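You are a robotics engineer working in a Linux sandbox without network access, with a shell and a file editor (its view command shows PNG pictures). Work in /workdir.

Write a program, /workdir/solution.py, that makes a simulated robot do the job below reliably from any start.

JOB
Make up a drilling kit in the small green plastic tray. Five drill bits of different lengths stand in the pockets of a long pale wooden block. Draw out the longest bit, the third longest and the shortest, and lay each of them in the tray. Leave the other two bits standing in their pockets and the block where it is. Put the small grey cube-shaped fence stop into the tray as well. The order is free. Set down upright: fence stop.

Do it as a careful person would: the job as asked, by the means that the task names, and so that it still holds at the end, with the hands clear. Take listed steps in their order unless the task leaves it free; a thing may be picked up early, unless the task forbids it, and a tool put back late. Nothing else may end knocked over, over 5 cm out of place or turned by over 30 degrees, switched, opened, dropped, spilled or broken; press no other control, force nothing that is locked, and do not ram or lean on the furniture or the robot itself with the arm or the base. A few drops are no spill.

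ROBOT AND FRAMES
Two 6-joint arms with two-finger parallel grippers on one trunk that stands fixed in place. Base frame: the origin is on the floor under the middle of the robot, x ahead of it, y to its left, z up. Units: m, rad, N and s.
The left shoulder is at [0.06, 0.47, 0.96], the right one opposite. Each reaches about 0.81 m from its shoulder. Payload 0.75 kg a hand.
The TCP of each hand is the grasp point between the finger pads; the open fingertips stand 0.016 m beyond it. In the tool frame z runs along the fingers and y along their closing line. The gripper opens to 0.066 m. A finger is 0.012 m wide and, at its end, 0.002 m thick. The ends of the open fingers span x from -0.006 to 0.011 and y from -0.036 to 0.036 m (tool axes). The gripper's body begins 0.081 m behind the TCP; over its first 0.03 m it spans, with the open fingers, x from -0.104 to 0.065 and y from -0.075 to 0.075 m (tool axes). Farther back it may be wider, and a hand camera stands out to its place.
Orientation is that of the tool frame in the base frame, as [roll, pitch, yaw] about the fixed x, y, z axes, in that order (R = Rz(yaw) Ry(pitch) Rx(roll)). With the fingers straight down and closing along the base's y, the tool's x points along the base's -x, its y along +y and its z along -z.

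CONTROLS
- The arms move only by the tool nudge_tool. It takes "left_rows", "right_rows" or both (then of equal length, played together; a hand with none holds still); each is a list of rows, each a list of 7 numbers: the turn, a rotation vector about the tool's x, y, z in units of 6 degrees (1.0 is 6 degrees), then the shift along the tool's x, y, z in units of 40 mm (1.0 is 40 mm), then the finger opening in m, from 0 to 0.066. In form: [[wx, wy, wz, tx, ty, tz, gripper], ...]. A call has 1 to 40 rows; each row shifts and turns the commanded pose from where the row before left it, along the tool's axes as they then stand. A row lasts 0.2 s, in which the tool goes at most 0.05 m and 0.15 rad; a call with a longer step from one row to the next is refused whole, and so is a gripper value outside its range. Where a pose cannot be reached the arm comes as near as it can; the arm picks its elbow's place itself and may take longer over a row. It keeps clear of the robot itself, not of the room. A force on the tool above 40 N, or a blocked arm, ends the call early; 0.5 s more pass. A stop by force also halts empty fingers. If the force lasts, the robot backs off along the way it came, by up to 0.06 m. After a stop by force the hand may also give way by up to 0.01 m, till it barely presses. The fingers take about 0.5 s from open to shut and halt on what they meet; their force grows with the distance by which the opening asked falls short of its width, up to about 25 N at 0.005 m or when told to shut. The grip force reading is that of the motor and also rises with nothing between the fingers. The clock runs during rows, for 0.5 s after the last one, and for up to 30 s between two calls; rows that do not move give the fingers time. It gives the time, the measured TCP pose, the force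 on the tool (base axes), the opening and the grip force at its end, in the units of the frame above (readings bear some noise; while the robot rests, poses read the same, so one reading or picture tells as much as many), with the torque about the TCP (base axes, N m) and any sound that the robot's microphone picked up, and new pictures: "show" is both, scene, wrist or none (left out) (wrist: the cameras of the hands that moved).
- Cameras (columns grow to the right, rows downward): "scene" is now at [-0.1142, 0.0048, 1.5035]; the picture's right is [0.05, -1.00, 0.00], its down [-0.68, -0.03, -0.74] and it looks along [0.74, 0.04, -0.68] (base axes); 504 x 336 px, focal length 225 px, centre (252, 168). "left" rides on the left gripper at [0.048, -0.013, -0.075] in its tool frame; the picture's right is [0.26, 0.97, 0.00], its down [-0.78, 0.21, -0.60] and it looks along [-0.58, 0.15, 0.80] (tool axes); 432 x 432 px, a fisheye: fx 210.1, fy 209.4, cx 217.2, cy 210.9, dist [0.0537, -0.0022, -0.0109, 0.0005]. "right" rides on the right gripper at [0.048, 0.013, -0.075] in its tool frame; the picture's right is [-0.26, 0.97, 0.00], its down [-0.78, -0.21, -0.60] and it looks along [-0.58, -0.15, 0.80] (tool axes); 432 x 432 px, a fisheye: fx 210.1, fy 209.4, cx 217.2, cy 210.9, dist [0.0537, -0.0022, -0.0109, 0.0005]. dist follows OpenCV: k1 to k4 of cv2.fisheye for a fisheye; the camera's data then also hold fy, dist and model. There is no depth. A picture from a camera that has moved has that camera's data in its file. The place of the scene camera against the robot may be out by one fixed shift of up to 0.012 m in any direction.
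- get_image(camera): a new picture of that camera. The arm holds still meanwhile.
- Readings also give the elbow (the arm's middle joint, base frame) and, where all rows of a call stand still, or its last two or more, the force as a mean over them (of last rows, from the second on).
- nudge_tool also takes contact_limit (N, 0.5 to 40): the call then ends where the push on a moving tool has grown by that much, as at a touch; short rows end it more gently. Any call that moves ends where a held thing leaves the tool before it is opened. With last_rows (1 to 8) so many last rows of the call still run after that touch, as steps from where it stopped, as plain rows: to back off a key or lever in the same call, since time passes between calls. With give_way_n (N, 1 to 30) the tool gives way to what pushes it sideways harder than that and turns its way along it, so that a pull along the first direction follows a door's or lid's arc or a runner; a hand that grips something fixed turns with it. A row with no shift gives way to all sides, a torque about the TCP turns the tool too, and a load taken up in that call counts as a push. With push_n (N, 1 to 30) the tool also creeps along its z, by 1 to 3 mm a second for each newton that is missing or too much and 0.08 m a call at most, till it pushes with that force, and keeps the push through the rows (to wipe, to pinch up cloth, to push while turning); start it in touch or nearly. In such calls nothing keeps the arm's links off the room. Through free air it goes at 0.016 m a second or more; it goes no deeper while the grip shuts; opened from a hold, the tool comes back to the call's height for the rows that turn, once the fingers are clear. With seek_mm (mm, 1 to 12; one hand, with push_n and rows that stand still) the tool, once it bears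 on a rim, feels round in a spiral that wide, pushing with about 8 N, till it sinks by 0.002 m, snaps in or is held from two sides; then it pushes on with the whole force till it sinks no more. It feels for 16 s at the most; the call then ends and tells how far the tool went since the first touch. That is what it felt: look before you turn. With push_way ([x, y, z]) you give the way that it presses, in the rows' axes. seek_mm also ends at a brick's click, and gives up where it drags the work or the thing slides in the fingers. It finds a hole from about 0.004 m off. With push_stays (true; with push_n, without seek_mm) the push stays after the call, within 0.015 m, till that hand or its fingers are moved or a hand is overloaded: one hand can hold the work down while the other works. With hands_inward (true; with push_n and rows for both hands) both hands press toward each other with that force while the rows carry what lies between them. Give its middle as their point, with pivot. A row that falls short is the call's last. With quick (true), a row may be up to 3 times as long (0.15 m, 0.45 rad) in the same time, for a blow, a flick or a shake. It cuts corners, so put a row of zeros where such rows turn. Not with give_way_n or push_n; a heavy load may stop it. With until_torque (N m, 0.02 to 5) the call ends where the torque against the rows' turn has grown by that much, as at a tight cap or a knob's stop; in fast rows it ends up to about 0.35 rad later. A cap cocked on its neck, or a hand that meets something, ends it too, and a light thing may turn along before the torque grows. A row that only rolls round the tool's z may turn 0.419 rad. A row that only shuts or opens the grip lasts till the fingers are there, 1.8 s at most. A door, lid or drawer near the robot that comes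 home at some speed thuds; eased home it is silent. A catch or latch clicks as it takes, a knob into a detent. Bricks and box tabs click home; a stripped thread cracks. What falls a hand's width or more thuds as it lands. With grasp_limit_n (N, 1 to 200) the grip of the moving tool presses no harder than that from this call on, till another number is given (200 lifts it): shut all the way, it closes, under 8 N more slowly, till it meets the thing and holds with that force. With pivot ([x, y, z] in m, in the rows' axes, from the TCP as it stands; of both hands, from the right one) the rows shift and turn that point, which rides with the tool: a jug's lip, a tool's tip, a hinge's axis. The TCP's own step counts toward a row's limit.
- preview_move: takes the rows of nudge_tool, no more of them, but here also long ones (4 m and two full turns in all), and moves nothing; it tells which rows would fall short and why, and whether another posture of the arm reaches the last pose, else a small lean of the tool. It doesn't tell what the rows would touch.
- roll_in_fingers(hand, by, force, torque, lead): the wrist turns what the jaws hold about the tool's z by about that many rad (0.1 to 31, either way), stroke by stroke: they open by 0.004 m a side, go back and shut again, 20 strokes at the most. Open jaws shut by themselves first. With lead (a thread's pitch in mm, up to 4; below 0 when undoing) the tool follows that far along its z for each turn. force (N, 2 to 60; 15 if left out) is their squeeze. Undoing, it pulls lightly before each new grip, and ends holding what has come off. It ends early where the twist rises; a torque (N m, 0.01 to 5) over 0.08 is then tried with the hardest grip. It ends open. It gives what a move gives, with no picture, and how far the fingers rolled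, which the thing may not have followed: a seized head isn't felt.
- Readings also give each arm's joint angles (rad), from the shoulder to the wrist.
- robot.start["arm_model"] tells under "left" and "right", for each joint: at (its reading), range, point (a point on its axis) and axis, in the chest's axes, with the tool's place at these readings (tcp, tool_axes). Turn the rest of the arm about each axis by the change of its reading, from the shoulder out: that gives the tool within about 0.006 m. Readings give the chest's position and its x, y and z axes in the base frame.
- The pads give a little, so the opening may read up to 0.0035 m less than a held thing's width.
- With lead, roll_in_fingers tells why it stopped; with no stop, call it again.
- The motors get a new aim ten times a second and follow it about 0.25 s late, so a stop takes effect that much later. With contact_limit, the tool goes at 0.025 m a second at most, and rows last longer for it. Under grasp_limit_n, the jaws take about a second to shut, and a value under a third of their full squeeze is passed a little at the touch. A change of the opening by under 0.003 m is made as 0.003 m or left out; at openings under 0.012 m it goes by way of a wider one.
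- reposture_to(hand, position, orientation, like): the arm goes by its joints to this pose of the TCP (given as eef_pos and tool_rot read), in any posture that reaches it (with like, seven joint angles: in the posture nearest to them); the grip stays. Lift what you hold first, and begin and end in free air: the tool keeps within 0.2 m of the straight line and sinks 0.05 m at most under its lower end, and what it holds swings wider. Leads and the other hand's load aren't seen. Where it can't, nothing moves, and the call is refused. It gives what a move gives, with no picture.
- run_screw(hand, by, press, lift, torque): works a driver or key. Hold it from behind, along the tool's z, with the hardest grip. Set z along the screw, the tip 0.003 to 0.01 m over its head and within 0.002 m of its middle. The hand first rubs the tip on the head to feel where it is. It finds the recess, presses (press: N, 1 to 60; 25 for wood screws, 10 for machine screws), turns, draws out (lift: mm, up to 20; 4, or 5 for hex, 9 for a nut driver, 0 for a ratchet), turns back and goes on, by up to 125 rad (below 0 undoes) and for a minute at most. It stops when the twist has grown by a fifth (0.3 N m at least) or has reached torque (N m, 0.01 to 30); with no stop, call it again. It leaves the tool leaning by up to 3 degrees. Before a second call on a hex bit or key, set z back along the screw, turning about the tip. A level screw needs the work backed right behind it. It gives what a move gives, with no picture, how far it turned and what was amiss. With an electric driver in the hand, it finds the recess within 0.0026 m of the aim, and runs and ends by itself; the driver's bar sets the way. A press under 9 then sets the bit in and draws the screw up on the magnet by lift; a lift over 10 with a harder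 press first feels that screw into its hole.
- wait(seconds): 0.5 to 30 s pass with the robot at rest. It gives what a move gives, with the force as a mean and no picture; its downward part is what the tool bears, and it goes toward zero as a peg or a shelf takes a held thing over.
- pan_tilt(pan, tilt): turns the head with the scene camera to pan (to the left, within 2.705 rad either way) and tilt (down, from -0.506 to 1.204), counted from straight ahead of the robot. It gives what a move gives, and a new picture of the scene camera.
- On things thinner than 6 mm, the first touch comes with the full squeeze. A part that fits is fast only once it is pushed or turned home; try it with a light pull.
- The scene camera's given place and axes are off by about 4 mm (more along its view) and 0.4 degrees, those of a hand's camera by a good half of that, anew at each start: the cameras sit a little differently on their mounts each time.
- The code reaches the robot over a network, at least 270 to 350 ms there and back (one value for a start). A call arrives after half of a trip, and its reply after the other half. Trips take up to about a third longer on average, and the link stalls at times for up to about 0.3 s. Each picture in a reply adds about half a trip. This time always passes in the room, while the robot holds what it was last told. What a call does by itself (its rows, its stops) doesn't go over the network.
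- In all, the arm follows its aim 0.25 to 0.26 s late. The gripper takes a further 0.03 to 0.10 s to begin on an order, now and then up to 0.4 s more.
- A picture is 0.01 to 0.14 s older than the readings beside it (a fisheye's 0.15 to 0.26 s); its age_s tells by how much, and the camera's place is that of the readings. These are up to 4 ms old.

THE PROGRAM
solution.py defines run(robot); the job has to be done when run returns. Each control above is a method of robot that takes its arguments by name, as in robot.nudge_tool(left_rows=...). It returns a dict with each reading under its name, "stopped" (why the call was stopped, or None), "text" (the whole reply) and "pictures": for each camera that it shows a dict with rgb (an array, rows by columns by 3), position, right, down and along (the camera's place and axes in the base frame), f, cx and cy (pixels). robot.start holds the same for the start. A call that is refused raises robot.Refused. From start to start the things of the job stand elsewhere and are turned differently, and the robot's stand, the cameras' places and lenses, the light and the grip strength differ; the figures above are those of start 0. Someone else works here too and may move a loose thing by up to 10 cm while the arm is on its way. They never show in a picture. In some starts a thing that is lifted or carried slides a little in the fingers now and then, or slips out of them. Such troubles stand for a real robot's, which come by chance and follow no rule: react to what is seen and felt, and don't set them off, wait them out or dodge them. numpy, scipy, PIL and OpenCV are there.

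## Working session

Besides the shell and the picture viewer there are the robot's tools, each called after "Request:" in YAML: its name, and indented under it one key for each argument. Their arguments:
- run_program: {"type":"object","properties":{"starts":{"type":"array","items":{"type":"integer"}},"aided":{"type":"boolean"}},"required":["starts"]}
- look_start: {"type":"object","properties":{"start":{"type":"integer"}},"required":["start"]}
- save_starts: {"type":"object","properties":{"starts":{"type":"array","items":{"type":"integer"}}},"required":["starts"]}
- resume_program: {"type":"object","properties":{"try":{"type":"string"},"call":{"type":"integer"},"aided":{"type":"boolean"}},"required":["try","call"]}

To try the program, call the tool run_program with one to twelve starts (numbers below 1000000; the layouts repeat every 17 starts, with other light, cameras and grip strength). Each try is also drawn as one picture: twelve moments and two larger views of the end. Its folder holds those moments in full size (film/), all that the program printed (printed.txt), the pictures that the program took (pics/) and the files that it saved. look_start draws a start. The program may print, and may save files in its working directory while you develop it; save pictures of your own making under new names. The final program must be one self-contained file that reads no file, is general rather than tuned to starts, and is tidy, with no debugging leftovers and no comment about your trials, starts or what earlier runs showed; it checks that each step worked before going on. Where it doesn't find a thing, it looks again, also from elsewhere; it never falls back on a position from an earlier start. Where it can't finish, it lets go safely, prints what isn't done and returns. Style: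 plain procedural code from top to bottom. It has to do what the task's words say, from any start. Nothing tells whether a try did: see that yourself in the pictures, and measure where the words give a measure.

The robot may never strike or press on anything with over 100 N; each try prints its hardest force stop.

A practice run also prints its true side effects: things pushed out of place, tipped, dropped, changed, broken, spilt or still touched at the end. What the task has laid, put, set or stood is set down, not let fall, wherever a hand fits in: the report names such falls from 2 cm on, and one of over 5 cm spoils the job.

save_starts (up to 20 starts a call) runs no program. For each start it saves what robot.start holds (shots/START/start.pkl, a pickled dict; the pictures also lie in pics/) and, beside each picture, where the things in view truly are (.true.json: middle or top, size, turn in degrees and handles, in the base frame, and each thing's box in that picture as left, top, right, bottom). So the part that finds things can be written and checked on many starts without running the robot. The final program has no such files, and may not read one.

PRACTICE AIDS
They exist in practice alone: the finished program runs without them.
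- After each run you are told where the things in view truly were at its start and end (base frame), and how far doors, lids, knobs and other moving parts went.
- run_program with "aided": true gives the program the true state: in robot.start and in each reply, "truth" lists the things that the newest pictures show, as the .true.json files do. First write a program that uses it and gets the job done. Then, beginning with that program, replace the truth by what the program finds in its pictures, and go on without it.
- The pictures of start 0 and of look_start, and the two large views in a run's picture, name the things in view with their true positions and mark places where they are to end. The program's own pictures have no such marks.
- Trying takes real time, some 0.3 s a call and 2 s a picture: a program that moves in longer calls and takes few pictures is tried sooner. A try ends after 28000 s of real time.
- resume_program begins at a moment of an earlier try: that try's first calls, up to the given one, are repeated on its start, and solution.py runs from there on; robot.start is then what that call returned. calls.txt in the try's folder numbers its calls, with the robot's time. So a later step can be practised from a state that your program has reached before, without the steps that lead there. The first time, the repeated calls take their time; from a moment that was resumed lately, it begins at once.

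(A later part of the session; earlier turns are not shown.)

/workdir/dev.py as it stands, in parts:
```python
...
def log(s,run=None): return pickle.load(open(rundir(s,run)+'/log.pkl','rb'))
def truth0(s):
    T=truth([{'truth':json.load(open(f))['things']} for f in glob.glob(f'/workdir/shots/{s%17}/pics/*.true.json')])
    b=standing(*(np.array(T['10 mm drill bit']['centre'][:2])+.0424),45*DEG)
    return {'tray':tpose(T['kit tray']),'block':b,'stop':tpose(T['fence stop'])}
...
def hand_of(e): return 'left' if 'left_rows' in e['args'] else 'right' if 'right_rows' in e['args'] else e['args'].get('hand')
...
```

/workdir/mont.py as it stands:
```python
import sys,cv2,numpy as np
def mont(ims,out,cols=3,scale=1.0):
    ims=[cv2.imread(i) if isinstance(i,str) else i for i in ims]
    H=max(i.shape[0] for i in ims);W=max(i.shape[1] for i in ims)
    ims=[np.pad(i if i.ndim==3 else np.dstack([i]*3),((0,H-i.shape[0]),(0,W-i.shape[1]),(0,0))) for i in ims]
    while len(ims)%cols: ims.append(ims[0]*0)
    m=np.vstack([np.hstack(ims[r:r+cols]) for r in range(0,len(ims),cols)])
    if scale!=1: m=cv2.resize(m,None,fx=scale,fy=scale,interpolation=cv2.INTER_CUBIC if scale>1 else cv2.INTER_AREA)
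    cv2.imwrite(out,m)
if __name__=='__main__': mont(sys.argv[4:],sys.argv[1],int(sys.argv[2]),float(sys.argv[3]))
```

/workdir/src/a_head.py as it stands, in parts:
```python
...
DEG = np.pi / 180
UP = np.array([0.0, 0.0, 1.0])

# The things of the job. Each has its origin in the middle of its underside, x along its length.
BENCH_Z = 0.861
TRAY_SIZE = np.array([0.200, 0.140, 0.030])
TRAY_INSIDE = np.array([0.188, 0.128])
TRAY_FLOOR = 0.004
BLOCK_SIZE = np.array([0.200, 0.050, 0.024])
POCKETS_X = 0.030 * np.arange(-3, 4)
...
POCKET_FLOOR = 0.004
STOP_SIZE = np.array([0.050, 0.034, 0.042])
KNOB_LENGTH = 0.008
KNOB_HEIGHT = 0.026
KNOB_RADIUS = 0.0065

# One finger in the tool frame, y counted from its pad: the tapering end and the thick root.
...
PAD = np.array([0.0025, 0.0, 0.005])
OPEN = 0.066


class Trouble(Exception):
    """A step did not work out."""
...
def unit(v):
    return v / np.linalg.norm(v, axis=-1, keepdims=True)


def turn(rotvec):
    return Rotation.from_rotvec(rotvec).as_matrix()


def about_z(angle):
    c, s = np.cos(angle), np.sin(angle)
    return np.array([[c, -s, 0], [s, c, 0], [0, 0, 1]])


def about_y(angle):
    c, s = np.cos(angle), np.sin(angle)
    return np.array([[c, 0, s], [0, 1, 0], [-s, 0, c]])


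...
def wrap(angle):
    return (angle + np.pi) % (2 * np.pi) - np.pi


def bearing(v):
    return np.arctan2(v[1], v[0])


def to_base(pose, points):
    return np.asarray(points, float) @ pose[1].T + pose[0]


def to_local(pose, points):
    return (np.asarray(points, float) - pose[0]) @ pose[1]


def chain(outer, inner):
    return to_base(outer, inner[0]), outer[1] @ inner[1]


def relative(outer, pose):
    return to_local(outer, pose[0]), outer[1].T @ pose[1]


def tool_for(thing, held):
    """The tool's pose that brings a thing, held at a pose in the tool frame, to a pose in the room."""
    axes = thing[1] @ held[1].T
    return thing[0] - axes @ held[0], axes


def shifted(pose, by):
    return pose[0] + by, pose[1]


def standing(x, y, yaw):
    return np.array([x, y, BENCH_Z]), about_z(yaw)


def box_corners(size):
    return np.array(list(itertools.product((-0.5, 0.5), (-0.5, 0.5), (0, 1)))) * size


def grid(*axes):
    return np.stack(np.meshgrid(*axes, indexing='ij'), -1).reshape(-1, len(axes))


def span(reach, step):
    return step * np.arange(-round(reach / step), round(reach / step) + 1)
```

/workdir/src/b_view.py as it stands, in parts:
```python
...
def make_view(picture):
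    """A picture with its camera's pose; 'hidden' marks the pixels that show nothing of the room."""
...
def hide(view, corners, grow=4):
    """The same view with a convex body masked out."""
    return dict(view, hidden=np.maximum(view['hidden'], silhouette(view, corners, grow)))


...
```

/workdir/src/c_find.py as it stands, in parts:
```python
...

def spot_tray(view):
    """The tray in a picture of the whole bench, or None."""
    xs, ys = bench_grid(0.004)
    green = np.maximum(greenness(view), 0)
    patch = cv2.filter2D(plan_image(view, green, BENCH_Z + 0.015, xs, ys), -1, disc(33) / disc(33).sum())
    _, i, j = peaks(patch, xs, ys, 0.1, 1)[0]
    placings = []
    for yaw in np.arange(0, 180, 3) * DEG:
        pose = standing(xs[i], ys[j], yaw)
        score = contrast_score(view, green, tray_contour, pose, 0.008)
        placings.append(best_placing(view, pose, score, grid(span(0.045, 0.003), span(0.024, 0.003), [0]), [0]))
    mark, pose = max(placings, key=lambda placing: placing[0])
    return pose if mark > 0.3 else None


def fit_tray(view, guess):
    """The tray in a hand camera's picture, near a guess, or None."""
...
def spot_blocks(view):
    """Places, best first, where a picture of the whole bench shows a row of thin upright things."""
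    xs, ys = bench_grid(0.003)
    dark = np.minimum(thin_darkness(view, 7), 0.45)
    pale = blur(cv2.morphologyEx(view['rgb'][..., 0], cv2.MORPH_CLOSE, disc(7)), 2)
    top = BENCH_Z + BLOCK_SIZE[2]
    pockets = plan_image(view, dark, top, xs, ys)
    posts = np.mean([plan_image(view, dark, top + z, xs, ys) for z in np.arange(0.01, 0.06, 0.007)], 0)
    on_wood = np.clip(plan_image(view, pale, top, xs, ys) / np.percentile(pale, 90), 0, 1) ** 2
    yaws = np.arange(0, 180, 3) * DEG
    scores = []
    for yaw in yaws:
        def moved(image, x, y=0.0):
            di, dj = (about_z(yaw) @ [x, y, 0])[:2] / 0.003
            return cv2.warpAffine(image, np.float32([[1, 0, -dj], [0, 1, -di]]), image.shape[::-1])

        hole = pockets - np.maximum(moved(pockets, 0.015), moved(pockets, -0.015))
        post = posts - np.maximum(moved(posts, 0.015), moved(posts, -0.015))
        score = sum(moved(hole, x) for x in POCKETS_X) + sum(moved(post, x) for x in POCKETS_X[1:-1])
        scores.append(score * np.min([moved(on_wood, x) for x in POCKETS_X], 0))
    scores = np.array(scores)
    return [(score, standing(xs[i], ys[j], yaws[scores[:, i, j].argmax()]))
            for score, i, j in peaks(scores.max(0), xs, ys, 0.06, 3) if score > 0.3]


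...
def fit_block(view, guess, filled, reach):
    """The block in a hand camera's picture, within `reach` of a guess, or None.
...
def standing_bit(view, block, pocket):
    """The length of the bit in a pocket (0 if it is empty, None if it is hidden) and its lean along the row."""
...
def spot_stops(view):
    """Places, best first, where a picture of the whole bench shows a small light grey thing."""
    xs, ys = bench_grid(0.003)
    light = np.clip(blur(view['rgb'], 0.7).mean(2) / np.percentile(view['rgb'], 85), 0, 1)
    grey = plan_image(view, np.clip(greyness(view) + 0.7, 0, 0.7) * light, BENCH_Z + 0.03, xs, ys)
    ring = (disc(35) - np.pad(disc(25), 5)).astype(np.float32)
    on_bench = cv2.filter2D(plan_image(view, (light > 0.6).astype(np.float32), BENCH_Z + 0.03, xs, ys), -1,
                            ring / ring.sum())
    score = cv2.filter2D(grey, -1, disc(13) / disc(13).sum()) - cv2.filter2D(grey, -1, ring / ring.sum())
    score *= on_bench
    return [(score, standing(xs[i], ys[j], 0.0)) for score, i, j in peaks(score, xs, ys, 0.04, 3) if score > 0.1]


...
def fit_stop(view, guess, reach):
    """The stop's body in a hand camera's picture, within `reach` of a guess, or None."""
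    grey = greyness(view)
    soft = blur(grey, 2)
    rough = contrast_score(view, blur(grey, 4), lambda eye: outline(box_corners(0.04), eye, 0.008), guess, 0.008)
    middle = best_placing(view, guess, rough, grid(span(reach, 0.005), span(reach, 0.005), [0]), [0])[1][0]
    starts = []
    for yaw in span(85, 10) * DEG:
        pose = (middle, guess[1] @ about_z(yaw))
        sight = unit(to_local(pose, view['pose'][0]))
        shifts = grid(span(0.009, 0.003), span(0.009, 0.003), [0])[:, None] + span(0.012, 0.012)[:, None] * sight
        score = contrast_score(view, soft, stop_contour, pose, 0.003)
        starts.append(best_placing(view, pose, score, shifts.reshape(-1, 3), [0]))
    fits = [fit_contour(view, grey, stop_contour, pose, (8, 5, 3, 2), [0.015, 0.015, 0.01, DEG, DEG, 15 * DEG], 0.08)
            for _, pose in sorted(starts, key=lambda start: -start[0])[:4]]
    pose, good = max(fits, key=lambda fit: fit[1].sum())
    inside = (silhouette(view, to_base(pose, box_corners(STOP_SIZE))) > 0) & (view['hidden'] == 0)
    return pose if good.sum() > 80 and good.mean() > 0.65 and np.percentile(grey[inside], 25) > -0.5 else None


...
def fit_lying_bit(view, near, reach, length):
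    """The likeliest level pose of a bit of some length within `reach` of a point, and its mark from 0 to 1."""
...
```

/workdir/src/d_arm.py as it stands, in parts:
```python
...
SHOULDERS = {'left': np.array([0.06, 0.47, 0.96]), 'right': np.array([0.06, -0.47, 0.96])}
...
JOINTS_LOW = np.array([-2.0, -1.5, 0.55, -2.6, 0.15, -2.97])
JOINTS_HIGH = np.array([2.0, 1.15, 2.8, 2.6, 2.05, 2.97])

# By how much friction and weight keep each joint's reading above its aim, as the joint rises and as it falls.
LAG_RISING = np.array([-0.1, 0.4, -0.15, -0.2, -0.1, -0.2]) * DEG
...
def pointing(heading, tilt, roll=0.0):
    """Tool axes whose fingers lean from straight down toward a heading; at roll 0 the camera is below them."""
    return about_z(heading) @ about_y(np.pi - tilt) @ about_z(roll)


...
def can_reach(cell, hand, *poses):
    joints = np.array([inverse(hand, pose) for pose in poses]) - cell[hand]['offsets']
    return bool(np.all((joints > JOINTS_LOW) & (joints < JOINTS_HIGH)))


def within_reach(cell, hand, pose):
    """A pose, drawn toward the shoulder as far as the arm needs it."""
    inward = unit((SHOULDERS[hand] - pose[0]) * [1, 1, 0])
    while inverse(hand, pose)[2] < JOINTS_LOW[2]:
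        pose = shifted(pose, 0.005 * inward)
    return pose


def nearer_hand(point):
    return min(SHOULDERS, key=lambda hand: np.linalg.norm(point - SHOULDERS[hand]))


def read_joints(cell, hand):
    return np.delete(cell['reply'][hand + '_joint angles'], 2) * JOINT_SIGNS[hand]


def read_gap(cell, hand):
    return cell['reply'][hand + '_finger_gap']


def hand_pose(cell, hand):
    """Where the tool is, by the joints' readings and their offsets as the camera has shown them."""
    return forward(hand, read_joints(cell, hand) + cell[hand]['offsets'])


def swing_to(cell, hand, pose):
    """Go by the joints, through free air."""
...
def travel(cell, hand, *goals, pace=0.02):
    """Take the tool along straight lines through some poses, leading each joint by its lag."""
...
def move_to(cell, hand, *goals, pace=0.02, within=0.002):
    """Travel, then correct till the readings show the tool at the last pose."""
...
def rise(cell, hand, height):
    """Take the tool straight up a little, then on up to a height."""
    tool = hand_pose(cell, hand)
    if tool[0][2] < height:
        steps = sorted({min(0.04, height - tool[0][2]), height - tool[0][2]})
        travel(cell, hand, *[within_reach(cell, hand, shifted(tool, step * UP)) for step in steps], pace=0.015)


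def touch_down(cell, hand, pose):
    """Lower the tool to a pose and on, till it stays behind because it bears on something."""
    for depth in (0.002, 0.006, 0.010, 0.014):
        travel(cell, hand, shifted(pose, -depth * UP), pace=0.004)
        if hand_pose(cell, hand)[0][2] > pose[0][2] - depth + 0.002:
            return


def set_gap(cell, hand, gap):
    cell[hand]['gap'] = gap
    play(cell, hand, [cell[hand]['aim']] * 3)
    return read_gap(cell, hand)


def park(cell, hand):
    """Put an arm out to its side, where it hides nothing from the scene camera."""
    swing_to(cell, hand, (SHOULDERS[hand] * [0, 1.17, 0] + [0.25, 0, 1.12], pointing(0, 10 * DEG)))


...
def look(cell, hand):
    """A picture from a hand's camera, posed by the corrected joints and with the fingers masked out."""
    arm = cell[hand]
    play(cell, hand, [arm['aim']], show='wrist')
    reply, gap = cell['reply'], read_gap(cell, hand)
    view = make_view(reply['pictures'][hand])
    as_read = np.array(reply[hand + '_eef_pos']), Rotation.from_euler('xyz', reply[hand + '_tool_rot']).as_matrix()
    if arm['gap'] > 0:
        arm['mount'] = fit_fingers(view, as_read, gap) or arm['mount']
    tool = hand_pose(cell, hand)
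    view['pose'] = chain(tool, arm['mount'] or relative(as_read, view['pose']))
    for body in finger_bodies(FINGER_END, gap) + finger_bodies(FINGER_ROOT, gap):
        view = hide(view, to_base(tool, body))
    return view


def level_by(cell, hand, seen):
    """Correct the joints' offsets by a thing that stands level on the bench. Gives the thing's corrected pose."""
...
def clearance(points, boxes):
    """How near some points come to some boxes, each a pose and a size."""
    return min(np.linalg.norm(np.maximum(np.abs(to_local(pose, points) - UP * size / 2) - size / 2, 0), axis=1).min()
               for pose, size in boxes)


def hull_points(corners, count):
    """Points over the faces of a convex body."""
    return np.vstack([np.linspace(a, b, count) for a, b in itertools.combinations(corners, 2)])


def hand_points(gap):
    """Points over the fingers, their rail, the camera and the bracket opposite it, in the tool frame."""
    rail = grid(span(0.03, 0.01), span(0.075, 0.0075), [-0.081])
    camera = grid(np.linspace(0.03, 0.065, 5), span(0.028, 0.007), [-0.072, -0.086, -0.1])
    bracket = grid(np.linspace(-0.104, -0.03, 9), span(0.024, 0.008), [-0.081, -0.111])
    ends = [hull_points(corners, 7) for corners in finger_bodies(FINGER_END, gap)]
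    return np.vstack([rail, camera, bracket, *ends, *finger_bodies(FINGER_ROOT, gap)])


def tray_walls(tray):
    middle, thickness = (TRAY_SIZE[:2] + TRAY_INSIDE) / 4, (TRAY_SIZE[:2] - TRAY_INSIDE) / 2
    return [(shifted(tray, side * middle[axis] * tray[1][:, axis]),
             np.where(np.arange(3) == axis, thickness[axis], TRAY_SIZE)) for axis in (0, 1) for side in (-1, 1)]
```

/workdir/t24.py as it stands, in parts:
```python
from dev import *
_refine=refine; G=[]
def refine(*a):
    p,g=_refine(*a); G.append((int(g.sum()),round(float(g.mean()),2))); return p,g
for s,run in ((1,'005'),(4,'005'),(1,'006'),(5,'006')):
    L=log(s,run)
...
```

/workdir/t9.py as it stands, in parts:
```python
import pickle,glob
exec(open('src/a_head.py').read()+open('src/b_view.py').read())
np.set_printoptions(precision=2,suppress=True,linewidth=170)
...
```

```bash
cd /workdir && sed -i 's/^_refine=refine; G=\[\]/import dev\n_refine=refine; G=[]/; s/^for s,run in/dev.refine=refine\nfor s,run in/' t24.py && python3 t24.py
```

```text
1 3 spot [ 1.8 -1.5  0. ] [ 0.  0. -0.] 1.3854565620422363
1 5 tray [3.1 7.5 1.1] [-0.2 -0.5  0.7] [(129, 1.0)] 0.15
1 8 stop [17.1 12.9  0.8] [ 0.2 -0.3  0.5] (166, 1.0) 0.24
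1 10 stop [ 15.2  10.1 -12.6] [-0.1 -1.3  0.6] (130, 0.78) 0.23
1 12 stop [ 14.8   8.2 -11.8] [-0.1 -1.4  1.2] (131, 0.79) 0.24
1 17 stop [ 13.2   9.  -10.1] [1.5 1.4 4. ] (120, 0.72) 0.23
1 30 tray [ 15.3  16.8 -14.8] [-0.6  1.4  0.3] [(112, 0.9)] 0.2
1 43 bits [(0, 0.0), (85, np.float64(-0.02)), (91, np.float64(-0.02)), (98, np.float64(-0.04)), (110, np.float64(-0.04)), (124, np.float64(-0.04)), (0, 0.0)] 0.17
1 67 tray [15.6  2.1  2.6] [-0.8 -1.3 -0.5] [(109, 0.89)] 0.19
1 76 10 lying 0.93 [14.5  6.   0. ] 135 45.0 1.25
1 100 tray [15.8  2.4 -0.7] [-0.6 -1.2 -0.4] [(101, 0.89)] 0.19
1 109 10 lying 0.8 [ -6.5 -13.5   0. ] 135 46.0 1.25
1 109 6 lying 0.85 [14.5  4.5  0. ] 135 45.0 0.91
1 132 tray [13.9 -0.7 -2.1] [ 0.1 -1.  -0.8] [(106, 0.89)] 0.17
1 144 10 lying 0.71 [20.5 -6.   0. ] 132 46.0 1.18
1 144 6 lying 0.49 [ 28. -12.   0.] 132 45.0 0.92
1 144 4 lying 0.82 [11.5  1.5  0. ] 135 44.0 0.79
1 148 bits [(0, 0.0), (0, 0.0), (89, np.float64(0.0)), (0, 0.0), (99, np.float64(0.18)), (0, 0.0), (0, 0.0)] 0.16
4 3 spot [-5.4 -0.8  0. ] [ 0.  0. -0.] 1.0922880172729492
4 5 tray [ 1.9 -1.9 -5.3] [ 0.6  3.3 -4. ] [(125, 1.0)] 0.13
4 8 stop [27.  11.5 -1.2] [ 0.5 -0.2 -1. ] (166, 1.0) 0.2
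4 11 stop [23.8 12.6 -3.8] [ 0.8 -0.1 -2.2] (107, 0.92) 0.2
4 14 stop [28.1  3.2 -0.2] [ 0.4 -0.5 -3.2] (166, 1.0) 0.2
4 20 tray [23.5 14.5  1.4] [ 2.3 -0.7 -1.7] [(126, 1.0)] 0.13
4 23 stop [36.3 15.9 -2.4] [ 0.8 -0.3 -0.7] (164, 0.99) 0.2
4 29 tray [31.6 19.9  1.3] [ 2.7 -2.3 -0.7] [(126, 1.0)] 0.13
4 32 stop [40.4 17.4 -3.4] [ 0.8 -0.2  0.1] (166, 1.0) 0.2
4 39 bits [(0, 0.0), (83, np.float64(0.02)), (90, np.float64(0.02)), (96, np.float64(0.02)), (107, np.float64(0.02)), (119, np.float64(0.02)), (0, 0.0)] 0.15
4 58 tray [ 2.  -7.  -1.6] [-1.2 -1.5  0.7] [(88, 0.98)] 0.16
4 67 10 lying 0.87 [ 1.  -4.5  0. ] 129 38.0 1.16
4 92 tray [ 1.2 -3.2  0.3] [-1.6 -1.1 -1. ] [(109, 0.98)] 0.16
4 101 10 lying 0.72 [ 11.5 -16.5   0. ] 126 38.0 1.13
4 101 6 lying 0.85 [-2.  -1.5  0. ] 138 49.0 0.87
1 3 spot [ 1.8 -1.5  0. ] [ 0.  0. -0.] 0.9315969944000244
1 4 spot [-6.2  2.5  0. ] [ 0.  0. -0.] 0.913135290145874
1 23 stop [3.5 7.4 3.2] [0.4 0.5 0.4] (166, 1.0) 0.18
1 26 stop [0.3 4.3 0.7] [0.5 1.  0.8] (166, 1.0) 0.19
1 30 stop [0.4 4.3 1.9] [0.4 0.6 0.3] (166, 1.0) 0.2
1 40 stop [2.4 6.5 2.8] [0.3 0.6 0.1] (166, 1.0) 0.21
1 42 stop [0.5 4.9 1.3] [0.6 0.5 0.2] (166, 1.0) 0.21
1 46 stop [0.4 4.9 1.2] [0.5 0.7 0. ] (166, 1.0) 0.19
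1 57 stop [3.1 8.4 0.8] [0.8 0.5 1. ] (166, 1.0) 0.19
1 60 stop [-1.2  6.2  0.5] [0.6 0.2 0.8] (166, 1.0) 0.21
1 63 stop [-1.5  6.2  0.1] [0.4 0.2 0.7] (166, 1.0) 0.21
1 73 stop [3.  7.  2.3] [0.7 0.6 0.5] (166, 1.0) 0.21
1 75 stop [-2.7  3.1 -3.1] [0.3 0.5 0.8] (166, 1.0) 0.21
1 78 stop [-2.7  3.8 -2.1] [ 0.1 -0.   1.7] (166, 1.0) 0.21
1 88 stop [3.  7.2 3.2] [0.7 0.7 1.2] (166, 1.0) 0.21
1 90 stop [-2.5  3.5 -2.2] [0.4 0.2 1.1] (166, 1.0) 0.21
1 94 stop [-2.6  3.4 -1.7] [ 0.3 -0.3  1.4] (166, 1.0) 0.21
1 104 stop [2.6 8.2 2.3] [0.8 0.7 0.9] (166, 1.0) 0.21
1 106 stop [-2.5  4.5 -1.3] [0.6 0.1 2. ] (165, 0.99) 0.2
1 109 stop [-2.4  5.7 -1. ] [0.1 0.1 1.1] (165, 0.99) 0.21
5 3 spot [ 13.6 -13.8   0. ] [ 0.  0. -0.] 1.0115861892700195
5 6 stop [ 5.5  4.3 -4.4] [0.1 0.3 1.8] (166, 1.0) 0.21
5 8 stop None (73, 0.87) 0.2
5 10 stop None (74, 0.89) 0.19
5 17 stop [ 4.6  0.9 -3.4] [-0.5  0.   1.8] (154, 0.93) 0.21
5 20 stop [  1.2 -10.3  -3.3] [-0.8  2.  -0.6] (155, 0.93) 0.21
5 23 stop [ 0.4 -9.5 -4. ] [-0.7  2.2  1.4] (156, 0.94) 0.21
5 33 stop [ 3.2  3.4 -3.7] [-0.2  0.4  1.6] (166, 1.0) 0.21
5 35 stop [ 3.2 -9.6 -2.6] [-0.9  1.8  0.4] (153, 0.92) 0.21
5 37 stop [ 3.8 -9.5 -2.6] [-0.8  1.2  0.7] (157, 0.95) 0.21
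5 46 stop [ 3.2  3.4 -3.5] [-0.   0.5  2.2] (166, 1.0) 0.21
5 48 stop [9.2 0.6 2.7] [ 0.4 -0.4  2.7] (163, 0.98) 0.21
5 50 stop [9.7 0.7 2.2] [ 0.4 -0.6  2.9] (162, 0.98) 0.21
5 59 stop [ 3.8  3.5 -4.4] [-0.2  0.4  1.7] (159, 0.96) 0.21
5 61 stop [ 5.3 -0.8 -1.6] [0.3 0.9 2.4] (154, 0.93) 0.21
5 63 stop [ 5.  -0.5 -1.3] [0.1 0.7 1.7] (156, 0.94) 0.21
5 72 stop [ 3.3  4.2 -3.4] [-0.3  0.5  1.3] (162, 0.98) 0.21
5 74 stop [ 4.2 -0.7 -2.2] [0.1 1.1 2.3] (158, 0.95) 0.21
5 76 stop [ 4.2 -0.9 -1.9] [-0.   1.   2.3] (154, 0.93) 0.21
```

View /workdir/start0/pics/000_scene.png

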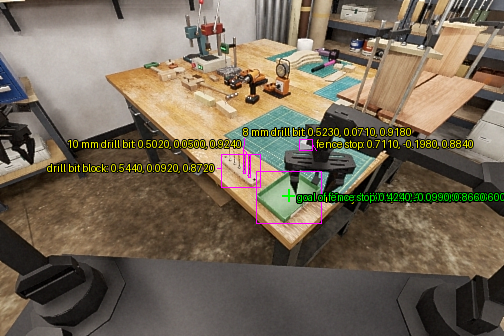

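```bash
cd /workdir && cat > t25.py <<'E'
from dev import *
for s in (1,4):
    L=log(s,'005')
    for i,e in enumerate(L,1):
        h=hand_of(e)
        if h and e['cell'][h]['gap']==0 and not e['reply'].get('pictures'): print(s,i,h,e['where'][-2:],e['reply'][h+'_finger_gap'],e['reply'][h+'_finger_force'],e['reply'][h+'_ft_force'])
print(L[50]['reply']['text'])
print([k for k in L[50]['reply']])
for k in range(17):
    T=truth0(k); r=relative(T['tray'],T['stop']); print(k,T['tray'][0][:2]*1000,r[0][:2]*1000,round(bearing(T['stop'][1][:,0])/DEG),round(np.linalg.norm((T['stop'][0]-SHOULDERS['right'])[:2]),3),round(bearing(T['tray'][1][:,0])/DEG))
E
python3 t25.py
```

```text
1 24 right ['grip_stop:815', 'set_gap:648'] 0.0406 33.4 [8.5, 2.5, -0.5]
1 26 right ['move_to:637', 'travel:631'] 0.0406 33.6 [-0.7, 0.5, -10.2]
1 28 right ['move_to:637', 'travel:631'] 0.0406 33.4 [-26.6, -18.8, -8.3]
1 29 right ['move_to:637', 'travel:631'] 0.0406 33.2 [-26.2, -17.7, -8.3]
1 31 right ['move_to:637', 'travel:631'] 0.0406 32.9 [4.5, 2.3, 7.1]
1 33 right ['put_stop:836', 'travel:631'] 0.0406 32.9 [12.7, 8.7, 15.1]
1 59 left ['draw_bit:890', 'set_gap:648'] 0.0086 33.1 [9.3, -7.8, -0.2]
1 61 left ['move_to:637', 'travel:631'] 0.0086 32.8 [-1.4, 1.2, -9.9]
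1 62 left ['move_to:637', 'travel:631'] 0.0086 32.9 [0.0, 0.5, -9.7]
1 64 left ['move_to:637', 'travel:631'] 0.0086 33.6 [-15.4, 14.3, -5.0]
1 66 left ['move_to:637', 'travel:631'] 0.0083 33.4 [1.9, -3.2, 5.8]
1 68 left ['move_to:637', 'travel:631'] 0.0083 33.6 [0.2, -1.5, 4.5]
1 70 left ['lay_bit:918', 'travel:631'] 0.0083 33.0 [0.4, -0.4, 4.8]
1 91 left ['draw_bit:890', 'set_gap:648'] 0.0045 33.2 [-9.0, 6.9, 1.7]
1 93 left ['move_to:637', 'travel:631'] 0.0045 33.1 [3.7, -2.9, -8.3]
1 94 left ['move_to:637', 'travel:631'] 0.0045 32.3 [15.1, -12.0, -1.6]
1 96 left ['move_to:637', 'travel:631'] 0.0045 33.2 [-17.6, 11.6, -4.0]
1 97 left ['move_to:637', 'travel:631'] 0.0045 32.5 [-17.7, 12.3, -5.0]
1 99 left ['move_to:637', 'travel:631'] 0.0045 33.2 [2.8, -3.3, 5.8]
1 101 left ['move_to:637', 'travel:631'] 0.0045 32.9 [1.2, -3.6, 6.2]
1 102 left ['move_to:637', 'travel:631'] 0.0045 33.1 [0.2, -0.3, 4.4]
1 104 left ['lay_bit:918', 'travel:631'] 0.0045 33.2 [3.0, -3.1, 6.0]
1 123 left ['draw_bit:890', 'set_gap:648'] 0.0026 33.2 [9.8, -5.0, -0.2]
1 125 left ['move_to:637', 'travel:631'] 0.0026 33.1 [-1.3, -0.2, -9.7]
1 126 left ['move_to:637', 'travel:631'] 0.0026 32.3 [-1.6, -1.3, -8.9]
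1 128 left ['move_to:637', 'travel:631'] 0.0026 32.8 [-19.0, 10.2, -4.4]
1 129 left ['move_to:637', 'travel:631'] 0.0026 33.4 [-21.1, 10.2, -4.4]
1 131 left ['move_to:637', 'travel:631'] 0.0026 32.4 [2.1, -4.7, 6.4]
1 133 left ['move_to:637', 'travel:631'] 0.0026 33.0 [1.6, -3.9, 5.8]
1 134 left ['move_to:637', 'travel:631'] 0.0026 32.8 [1.2, -2.3, 5.1]
1 135 left ['move_to:637', 'travel:631'] 0.0026 32.7 [6.4, -14.7, -1.3]
1 136 left ['move_to:637', 'travel:631'] 0.0026 33.1 [-3.2, 5.3, -6.0]
1 138 left ['lay_bit:918', 'travel:631'] 0.0026 33.2 [2.1, -3.9, 5.7]
4 49 left ['draw_bit:890', 'set_gap:648'] 0.0086 21.7 [-6.1, 3.5, 3.1]
4 51 left ['move_to:637', 'travel:631'] 0.0086 21.9 [0.2, 1.0, -9.3]
4 52 left ['move_to:637', 'travel:631'] 0.0086 22.2 [0.2, -0.3, -9.4]
4 54 left ['move_to:637', 'travel:631'] 0.0086 21.9 [-17.1, 10.9, -4.3]
4 55 left ['move_to:637', 'travel:631'] 0.0086 22.3 [-15.4, 8.6, -2.1]
4 57 left ['move_to:637', 'travel:631'] 0.0086 22.2 [3.1, -2.4, 5.8]
4 59 left ['move_to:637', 'travel:631'] 0.0086 22.3 [2.4, -3.4, 6.0]
4 61 left ['lay_bit:918', 'travel:631'] 0.0086 21.9 [3.0, -2.3, 8.0]
4 83 left ['draw_bit:890', 'set_gap:648'] 0.0048 21.6 [1.9, -1.4, -0.2]
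4 85 left ['move_to:637', 'travel:631'] 0.0048 21.9 [-0.7, -0.9, -9.3]
4 86 left ['move_to:637', 'travel:631'] 0.0048 21.9 [2.4, -1.7, -7.0]
4 88 left ['move_to:637', 'travel:631'] 0.0048 21.9 [-19.5, 8.7, -2.8]
4 89 left ['move_to:637', 'travel:631'] 0.0048 22.0 [-19.1, 9.1, -4.5]
4 91 left ['move_to:637', 'travel:631'] 0.0048 21.8 [2.9, -2.3, 6.0]
4 93 left ['move_to:637', 'travel:631'] 0.0048 22.0 [2.1, -3.1, 4.8]
4 95 left ['lay_bit:918', 'travel:631'] 0.0048 21.4 [1.4, -2.7, 6.0]
time: 102.4
left_eef_pos: [0.5696, 0.1192, 0.9756]
left_tool_rot: [3.11, 0.789, 2.301]
left_ft_force: [0.2, 1.0, -9.3]
left_wrist_torque: [-0.2, -0.3, 0.11]
left_finger_gap: 0.0086
left_finger_force: 21.9
left_joint angles: [0.546, 0.482, 0.0, 1.367, 0.347, 0.548, -0.51]
left_elbow: [0.2242, 0.371, 1.1981]
right_eef_pos: [0.2235, -0.532, 1.1254]
right_tool_rot: [3.063, 0.068, 3.098]
right_ft_force: [3.5, -1.4, 0.8]
right_wrist_torque: [-0.04, 0.03, -0.08]
right_finger_gap: 0.066
right_finger_force: 0.0
right_joint angles: [-0.476, -0.6, 0.0, 1.89, 0.103, 1.82, -0.408]
right_elbow: [-0.047, -0.415, 1.241]
left joints allow a turn about the tool's z of: [2.443, -3.491]
chest position: [-0.0, 0.0, 0.96]
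chest axes: [[1.0, 0.0, 0.0], [0.0, 1.0, 0.0], [0.0, 0.0, 1.0]]
head pan, tilt: [0.0, 0.749]
['stopped', 'text', 'time', 'left_eef_pos', 'left_tool_rot', 'left_ft_force', 'left_wrist_torque', 'left_finger_gap', 'left_finger_force', 'left_joint angles', 'left_elbow', 'right_eef_pos', 'right_tool_rot', 'right_ft_force', 'right_wrist_torque', 'right_finger_gap', 'right_finger_force', 'right_joint angles', 'right_elbow', "left joints allow a turn about the tool's z of", 'chest position', 'chest axes', 'head pan, tilt', 'truth', 'pictures']
0 [424. -99.] [272.9 132.9] 57 0.706 -45
1 [424. -99.] [212.8 -27.6] 45 0.534 -45
2 [495. -28.] [222.7 -36.1] -32 0.623 -45
3 [424. -28.] [167.6 -17.7] -6 0.564 -45
4 [495. -28.] [158.4 -35.4] -3 0.605 -45
5 [424. -99.] [258.1 -33.2] -52 0.548 -45
6 [389. -63.] [175.4  31.1] 139 0.564 -45
7 [459. -63.] [217.1  -6.4] -29 0.602 -45
8 [ 459. -134.] [171.8 109.6] -105 0.665 -45
9 [389. -63.] [176.1 -54.4] -97 0.481 -45
10 [495. -99.] [173.9 -35.4] -11 0.578 -45
11 [424. -99.] [187.4 152. ] -25 0.696 -45
12 [ 389. -134.] [202.2 195.2] 126 0.694 -45
13 [530. -63.] [150.6  33.2] 147 0.682 -45
14 [495. -99.] [156.3  12. ] -55 0.616 -45
15 [424. -28.] [179.6  33.9] 154 0.617 -45
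16 [495. -99.] [140.7  57.3] -47 0.654 -45
```

```bash
cd /workdir && mkdir -p old && cp -r src old/src_v1 && python3 - <<'E'
import re
p='src/a_head.py'; s=open(p).read()
s=s.replace("UP = np.array([0.0, 0.0, 1.0])\n","UP = np.array([0.0, 0.0, 1.0])\nORIGIN = np.zeros(3), np.eye(3)\n")
s=s.replace("KNOB_RADIUS = 0.0065\n","BIT_WIDTH = 0.010\n")
s=s.replace("OPEN = 0.066\n","OPEN = 0.066\nAJAR = 0.020\n")
open(p,'w').write(s)

p='src/c_find.py'; s=open(p).read()
s=s.replace('''def spot_tray(view):
    """The tray in a picture of the whole bench, or None."""''','''def spot_trays(view):
    """The place, if any, where a picture of the whole bench shows the tray."""''')
s=s.replace("    return pose if mark > 0.3 else None\n","    return [pose] if mark > 0.3 else []\n")
s=s.replace("return [(score, standing(xs[i], ys[j], yaws[scores[:, i, j].argmax()]))\n","return [standing(xs[i], ys[j], yaws[scores[:, i, j].argmax()])\n")
s=s.replace("return [(score, standing(xs[i], ys[j], 0.0)) for","return [standing(xs[i], ys[j], 0.0) for")
s=s.replace('''    return pose if good.sum() > 80 and good.mean() > 0.65 and np.percentile(grey[inside], 25) > -0.5 else None
''','''    if good.sum() > 70 and good.mean() > 0.65 and np.percentile(grey[inside], 25) > -0.5:
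        return pose[0], about_z(bearing(pose[1][:, 0]))
    return None
''')
open(p,'w').write(s)

p='src/d_arm.py'; s=open(p).read()
s=s.replace('''def park(cell, hand):
    """Put an arm out to its side, where it hides nothing from the scene camera."""
    swing_to(cell, hand, (SHOULDERS[hand] * [0, 1.17, 0] + [0.25, 0, 1.12], pointing(0, 10 * DEG)))
''','''def go_over(cell, hand, pose):
    """Go to a pose by way of a height that clears the things on the bench."""
    rise(cell, hand, CLEAR_Z)
    swing_to(cell, hand, within_reach(cell, hand, shifted(pose, max(0, CLEAR_Z - pose[0][2]) * UP)))
    travel(cell, hand, pose)


def park(cell, hand):
    """Put an arm out to its side, where it hides nothing from the scene camera."""
    pose = SHOULDERS[hand] * [0, 1.17, 0] + [0.25, 0, 1.12], pointing(0, 10 * DEG)
    if np.linalg.norm(hand_pose(cell, hand)[0] - pose[0]) > 0.08:
        rise(cell, hand, CLEAR_Z)
        swing_to(cell, hand, pose)
''')
s=s.replace('''JOINTS_HIGH = np.array([2.0, 1.15, 2.8, 2.6, 2.05, 2.97])
''','''JOINTS_HIGH = np.array([2.0, 1.15, 2.8, 2.6, 2.05, 2.97])
CLEAR_Z = BENCH_Z + 0.2
''')
s=s.replace('''    tool = hand_pose(cell, hand)
    if tool[0][2] < height:
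''','''    tool = hand_pose(cell, hand)
    if tool[0][2] < height - 0.02:
''')
s=s.replace('''    """A picture from a hand's camera, posed by the corrected joints and with the fingers masked out."""''','''    """A picture from a hand's camera, posed by the corrected joints, with the fingers and their load masked out."""''')
s=s.replace('''        view = hide(view, to_base(tool, body))
    return view
''','''        view = hide(view, to_base(tool, body))
    if arm['load']:
        view = hide(view, to_base(chain(tool, arm['load']['held']), box_corners(arm['load']['size'])), 8)
    return view
''')
s=s.replace('''    """How near some points come to some boxes, each a pose and a size."""
    return min(np.linalg.norm(np.maximum(np.abs(to_local(pose, points) - UP * size / 2) - size / 2, 0), axis=1).min()
               for pose, size in boxes)
''','''    """How near a set of points, or each of several sets, comes to some boxes, each a pose and a size."""
    beyond = (np.maximum(np.abs(to_local(pose, points) - UP * size / 2) - size / 2, 0) for pose, size in boxes)
    return np.sqrt(np.min([np.einsum('...i,...i', way, way).min(-1) for way in beyond], 0))
''')
s=s.replace("    ends = [hull_points(corners, 7) for corners","    ends = [hull_points(corners, 5) for corners")
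s=s.replace('''    return np.vstack([np.linspace(a, b, count) for a, b in itertools.combinations(corners, 2)])
''','''    lines = [np.linspace(a, b, count)[1:-1] for a, b in itertools.combinations(corners, 2)]
    return np.vstack([corners, *lines])
''')
open(p,'w').write(s)
E
cat > src/e_task.py <<'E'


# ---------------------------------------------------------------- the bench and the tray

def guesses(cell, thing, spotter):
    """Where a thing may be: where it was last seen, then wherever the scene camera shows its like."""
    if cell[thing] is not None:
        yield cell[thing]
    for pan, tilt in ((0, 0.75), (-0.4, 0.65), (0.4, 0.65), (0, 0.95)):
        for hand in SHOULDERS:
            park(cell, hand)
        cell['reply'] = cell['robot'].pan_tilt(pan=pan, tilt=tilt)
        yield from spotter(make_view(cell['reply']['pictures']['scene']))


def facing_away(pose, axis, point):
    """The same pose, turned half round if need be so that its x or y points away from a point."""
    return pose if pose[1][:, axis] @ (pose[0] - point) > 0 else (pose[0], pose[1] @ about_z(np.pi))


def look_at(cell, hand, point, distance):
    """Bring a hand's camera before a point on the bench. Gives its picture, or None if the point is too far."""
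    for tilt in np.arange(35, 66, 5) * DEG:
        axes = pointing(bearing(point - SHOULDERS[hand]), tilt)
        pose = point - distance * axes[:, 2], axes
        if can_reach(cell, hand, pose):
            go_over(cell, hand, pose)
            set_gap(cell, hand, OPEN)
            return look(cell, hand)
    return None


def find_tray(cell, hand):
    for guess in guesses(cell, 'tray', spot_trays):
        view = look_at(cell, hand, guess[0], 0.19)
        tray = view and fit_tray(view, facing_away(guess, 0, ORIGIN[0]))
        if tray:
            cell['tray'] = level_by(cell, hand, tray)
            return
    raise Trouble('the tray is not to be found')


def is_in_tray(cell, pose):
    return bool(np.all(np.abs(to_local(cell['tray'], pose[0])) < [*(TRAY_INSIDE / 2), 0.02]))


def plan_placing(cell, hand, load):
    """The tool's pose in the tray's frame at which to put a load down, or None if there is no room.

    The load is tried all over the tray's floor and turned every way. It goes where it and the hand keep
    clear of the walls and of what is in the tray already, as far toward its 'packing' side as it can.
    """
    tray, level = cell['tray'], tool_for((np.zeros(3), about_y(load['droop'])), load['held'])
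    body = to_base(chain(level, load['held']), hull_points(box_corners(load['size']), 6))
    points = np.vstack([body, to_base(level, hand_points(load['opening']))])
    lift = (TRAY_FLOOR + load['hover'] - points[points[:, 2] > -0.03][:, 2].min()) * UP
    level, points = shifted(level, lift), points[points[:, 2] + lift[2] < 0.055] + lift
    boxes, spots = tray_walls(ORIGIN) + list(cell['kit'].values()), grid(span(0.06, 0.01), span(0.04, 0.005), [0])
    outward, options = unit(-to_local(tray, SHOULDERS[hand]) * [1, 1, 0]), []
    for yaw in np.arange(0, 360, 5) * DEG:
        rooms = clearance(spots[:, None] + points @ about_z(yaw).T, boxes)
        ease = 0.002 * outward @ about_z(yaw) @ level[1][:, 2]
        options += [(min(room, 0.012) + ease + 0.05 * spot @ load['packing'], spot, yaw)
                    for room, spot in zip(rooms, spots) if room > 0.005]
    for _, spot, yaw in sorted(options, key=lambda option: -option[0]):
        tool = chain((spot, about_z(yaw)), level)
        if can_reach(cell, hand, chain(tray, tool), chain(tray, shifted(tool, 0.055 * UP))):
            return tool
    return None


def put_down(cell, hand):
    """Carry a hand's load over the tray, put it down and draw the hand up. Gives the load's pose in the tray's frame."""
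    load = cell[hand]['load']
    spot = plan_placing(cell, hand, load)
    if spot is None:
        raise Trouble('there is no room in the tray')
    over, tool = chain(cell['tray'], shifted(spot, 0.055 * UP)), hand_pose(cell, hand)
    unturned = np.append(over[0][:2], max(over[0][2], tool[0][2])), tool[1]
    travel(cell, hand, *[pose for pose in (unturned, over) if can_reach(cell, hand, pose)])
    tray = fit_tray(look(cell, hand), cell['tray'])
    if tray:
        cell['tray'] = level_by(cell, hand, tray)
    down = chain(cell['tray'], spot)
    move_to(cell, hand, shifted(down, 0.045 * UP), shifted(down, 0.008 * UP), pace=0.008)
    if load['hover']:
        travel(cell, hand, down, pace=0.004)
    else:
        touch_down(cell, hand, down)
    release(cell, hand, load['opening'])
    rise(cell, hand, down[0][2] + 0.07)
    return chain(spot, load['held'])


def grasp(cell, hand, thinnest, thickest):
    """Shut the fingers and make sure that they have met a thing of the right width. Gives the width."""
    before, width = cell[hand]['gap'], set_gap(cell, hand, 0.0)
    if not thinnest < width < thickest:
        set_gap(cell, hand, before)
        raise Trouble('the fingers have missed their grip')
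    return width


def release(cell, hand, gap):
    cell[hand]['load'] = None
    set_gap(cell, hand, gap)


# ---------------------------------------------------------------- the fence stop

def find_stop(cell):
    """Find the stop with the camera of the nearer hand. Gives that hand."""
    for guess in guesses(cell, 'stop', spot_stops):
        hand = nearer_hand(guess[0])
        if cell['seen by'] != hand:
            find_tray(cell, hand)
            cell['seen by'] = hand
        view = look_at(cell, hand, guess[0] + 0.02 * UP, 0.14)
        stop = view and (fit_stop(view, guess, 0.04) or fit_stop(view, guess, 0.12))
        if stop:
            cell['stop'] = stop
            if clearance([stop[0]], [(cell['tray'], TRAY_SIZE)]) < 0.07:
                cell['tray'] = fit_tray(view, cell['tray']) or cell['tray']
            return hand
    raise Trouble('the fence stop is not to be found')


def stop_load(held, width):
    return {'held': held, 'size': STOP_SIZE + [0, 2 * KNOB_LENGTH, 0], 'opening': min(OPEN, width + 0.014),
            'droop': 0.0, 'hover': 0.0, 'packing': np.array([1, -0.4, 0])}


def over_stop(tool):
    return shifted(tool, 0.03 * UP - 0.03 * tool[1][:, 2])


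def plan_stop_grip(cell, hand):
    """The tool's pose in the stop's frame for a grip by which the stop can be brought into the tray.

    Grips that are square to its faces and near to upright come first.
    """
    stop, shape = cell['stop'], hand_points(OPEN)
    walls, outward = tray_walls(relative(stop, cell['tray'])), bearing(-to_local(stop, SHOULDERS[hand]))
    grips = grid(np.arange(4) * 90, [0, -10, 10, -20, 20, -30, 30], np.arange(15, 66, 5)) * DEG
    for side, skew, tilt in sorted(grips, key=lambda g: g[2] + 3 * abs(g[1]) + 0.2 * abs(wrap(g[0] + g[1] - outward))):
        axes = pointing(side + skew, tilt)
        grip = (KNOB_HEIGHT + 0.006 * (tilt > 47 * DEG)) * UP - axes @ PAD, axes
        tool, points = chain(stop, grip), to_base(grip, shape)
        if (STOP_SIZE @ np.abs(axes[:, 1]) < OPEN - 0.007 and points[:, 2].min() > 0.006
                and can_reach(cell, hand, tool, over_stop(tool), shifted(tool, 0.02 * UP))
                and clearance(points, walls) > 0.007
                and plan_placing(cell, hand, stop_load(relative(grip, ORIGIN), STOP_SIZE[0]))):
            return grip
    raise Trouble('the fence stop cannot be gripped where it stands')


def pick_stop(cell, hand):
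    grip = plan_stop_grip(cell, hand)
    for _ in range(4):
        tool = chain(cell['stop'], grip)
        move_to(cell, hand, over_stop(tool), pace=0.012)
        stop = fit_stop(look(cell, hand), cell['stop'], 0.015)
        if stop is None:
            raise Trouble('the fence stop is no longer where it was')
        cell['stop'] = stop
        if np.linalg.norm(chain(stop, grip)[0] - tool[0]) < 0.004:
            break
    move_to(cell, hand, chain(stop, grip), pace=0.008)
    held = relative(hand_pose(cell, hand), stop)
    cell[hand]['load'] = stop_load(held, grasp(cell, hand, STOP_SIZE[1] - 0.005, OPEN - 0.003))
    rise(cell, hand, hand_pose(cell, hand)[0][2] + 0.055)


def put_stop(cell):
    hand = loaded_hand(cell)
    for _ in range(3):
        if hand is None:
            hand = find_stop(cell)
            if is_in_tray(cell, cell['stop']):
                cell['kit']['stop'] = relative(cell['tray'], cell['stop']), stop_load(None, 0)['size']
                return True
            pick_stop(cell, hand)
        cell['stop'] = chain(cell['tray'], ORIGIN)
        spot = put_down(cell, hand)
        cell['stop'], hand = chain(cell['tray'], spot), None
    raise Trouble('the fence stop does not show in the tray')


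# ---------------------------------------------------------------- the drill bits

def find_block(cell):
    """Look at the block's row and note the length and the lean of each bit in it. Gives the hand that looked."""
    for guess in guesses(cell, 'block', spot_blocks):
        hand = nearer_hand(guess[0])
        guess = facing_away(guess, 1, SHOULDERS[hand])
        for height, reach in ((0.135, 0.04), (0.155, 0.1), (0.12, 0.04)):
            axes = guess[1] @ pointing(np.pi / 2, 47 * DEG)
            pose = guess[0] + height * UP - 0.11 * axes[:, 2], axes
            if not can_reach(cell, hand, pose):
                continue
            go_over(cell, hand, pose)
            set_gap(cell, hand, OPEN)
            view = look(cell, hand)
            block = fit_block(view, guess, None, reach)
            if block:
                bits = [standing_bit(view, block, pocket) for pocket in range(len(POCKETS_X))]
                cell['block'] = guess = level_by(cell, hand, block)
                if all(length is not None for length, _ in bits):
                    cell['standing'] = {pocket: bit for pocket, bit in enumerate(bits) if bit[0] > 0}
                    return hand
    raise Trouble('the block with the bits is not to be found')


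def rank_bits(cell):
    """The pockets and lengths of the five bits, the longest first."""
    find_block(cell)
    ranked = sorted(((pocket, length) for pocket, (length, _) in cell['standing'].items()), key=lambda bit: -bit[1])
    if len(ranked) != 5 or min(a[1] - b[1] for a, b in zip(ranked, ranked[1:])) < 0.002:
        raise Trouble('the block does not show five bits of different lengths')
    return ranked


def see_block(cell, hand, reach):
    upright = [pocket for pocket, (_, lean) in cell['standing'].items() if abs(lean) < 0.07]
    block = fit_block(look(cell, hand), cell['block'], upright, reach)
    if block is None:
        raise Trouble('the block does not show in the hand camera')
    cell['block'] = level_by(cell, hand, block)


def bit_load(held, length, droop):
    return {'held': held, 'size': np.array([length, BIT_WIDTH, BIT_WIDTH]), 'opening': AJAR,
            'droop': droop, 'hover': 0.004, 'packing': np.array([-0.2, 1, 0])}


def draw_bit(cell, hand, pocket):
    """Grip a standing bit near its top, lift it out and take it past the block's end. Poses are in the block's frame."""
    def go(*poses, **how):
        move_to(cell, hand, *[chain(cell['block'], pose) for pose in poses], **how)

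    length, _ = cell['standing'][pocket]
    foot, gripped = np.array([POCKETS_X[pocket], 0, POCKET_FLOOR]), length - 0.03
    others = [other for number, (other, _) in cell['standing'].items() if number != pocket]
    height = max(POCKET_FLOOR + max(others, default=0) + 0.018, TRAY_SIZE[2] + 0.03 + gripped)
    end = np.copysign(BLOCK_SIZE[0] / 2, to_local(cell['block'], cell['tray'][0])[0])
    for tilt in np.arange(45, 63, 3) * DEG:
        axes = pointing(np.pi / 2, tilt)
        grip = foot + gripped * UP - axes @ PAD, axes
        before = shifted(grip, [0, -0.034, 0.012])
        away = [(np.array([x, grip[0][1] + y, height]), axes) for x, y in ((foot[0], 0), (foot[0], 0.025), (end, 0.025))]
        if can_reach(cell, hand, *[chain(cell['block'], pose) for pose in (grip, before, *away)]):
            break
    set_gap(cell, hand, AJAR)
    go(shifted(before, [0, -0.025, 0.06]), shifted(before, [0, -0.025, 0.015]), within=0.005)
    see_block(cell, hand, 0.018)
    for stage in (before, grip):
        for _ in range(5):
            go(stage, pace=0.008, within=0.0012)
            see_block(cell, hand, 0.009)
            if np.all(np.abs(to_local(cell['block'], hand_pose(cell, hand)[0]) - stage[0]) < [0.002, 0.004, 0.005]):
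                break
        else:
            raise Trouble('the hand does not come to rest before the bit')
    tool = relative(cell['block'], hand_pose(cell, hand))
    bit = foot + [0, BIT_WIDTH / 2, length / 2], about_y(np.pi / 2) @ turn([-np.pi / 2, 0, 0]).T
    grasp(cell, hand, 0.001, BIT_WIDTH + 0.003)
    cell[hand]['load'] = bit_load(relative(tool, bit), length, 6 * DEG)
    go(shifted(tool, 0.028 * UP), pace=0.005, within=0.004)
    go(*away, pace=0.012, within=0.006)


def put_bit(cell, pocket, length):
    hand = loaded_hand(cell)
    if hand is None:
        hand = find_block(cell)
        if cell['seen by'] != hand:
            find_tray(cell, hand)
            cell['seen by'] = hand
            find_block(cell)
        if pocket not in cell['standing']:
            look_at(cell, hand, cell['tray'][0], 0.19)
            look_at(cell, hand, (cell['tray'][0] + cell['block'][0]) / 2, 0.19)
            return False
        draw_bit(cell, hand, pocket)
    spot = put_down(cell, hand)
    view = look(cell, hand)
    cell['tray'] = fit_tray(view, cell['tray']) or cell['tray']
    bit, mark = fit_lying_bit(view, to_base(cell['tray'], spot[0] * [1, 1, 0] + 0.008 * UP), 0.015, length)
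    if mark < 0.5 or not is_in_tray(cell, bit):
        raise Trouble('the bit does not show in the tray')
    cell['kit'][pocket] = relative(cell['tray'], shifted(bit, -0.004 * UP)), np.array([length, BIT_WIDTH, BIT_WIDTH])
    return True


# ---------------------------------------------------------------- the job

def loaded_hand(cell):
    """The hand that holds something, or None."""
    for hand in SHOULDERS:
        if cell[hand]['load'] and read_gap(cell, hand) < 0.001:
            cell[hand]['load'] = None
    return next((hand for hand in SHOULDERS if cell[hand]['load']), None)


def persist(cell, step, *details):
    """Do a step, anew after each trouble. Gives its result, or None if it never worked."""
    for _ in range(6):
        try:
            return step(cell, *details)
        except (Trouble, cell['robot'].Refused) as trouble:
            print(f'Trying again: {trouble}.')
    return None


def park_both(cell):
    for hand in SHOULDERS:
        park(cell, hand)
    return True


def run(robot):
    cell = {'robot': robot, 'reply': robot.start, 'tray': None, 'block': None, 'stop': None, 'seen by': None,
            'standing': {}, 'kit': {}}
    for hand in SHOULDERS:
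        cell[hand] = {'aim': read_joints(cell, hand), 'ways': np.zeros(6), 'offsets': np.zeros(6), 'mount': None,
                      'gap': OPEN, 'load': None}
    undone = []
    if not persist(cell, put_stop):
        undone.append('the fence stop is not known to stand in the tray')
    ranked = persist(cell, rank_bits)
    if ranked is None:
        undone.append('the bits could not be told apart, so none was drawn')
    else:
        for name, bit in zip(('longest', 'third longest', 'shortest'), ranked[::2]):
            if not persist(cell, put_bit, *bit):
                undone.append(f'the {name} bit is not known to lie in the tray')
        if not persist(cell, find_block) or any(pocket not in cell['standing'] for pocket, _ in ranked[1::2]):
            undone.append('the other two bits are not known to stand in their pockets')
    persist(cell, park_both)
    print('Not done: ' + '; '.join(undone) + '.' if undone else 'The kit is made up.')
E
python3 - <<'E'
import sys; sys.path.insert(0,'/workdir')
from dev import *
print(np.round(about_y(np.pi / 2) @ turn([-np.pi / 2, 0, 0]).T), np.round(about_y(np.pi / 2) @ turn([-np.pi / 2, 0, 0])), np.round(about_z(-np.pi/2)@about_y(np.pi/2)),sep='\n')
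E
```

```text
[[ 0.  1.  0.]
 [ 0.  0. -1.]
 [-1.  0.  0.]]
[[ 0. -1.  0.]
 [ 0.  0.  1.]
 [-1. -0.  0.]]
[[ 0.  1.  0.]
 [-0.  0. -1.]
 [-1.  0.  0.]]
```

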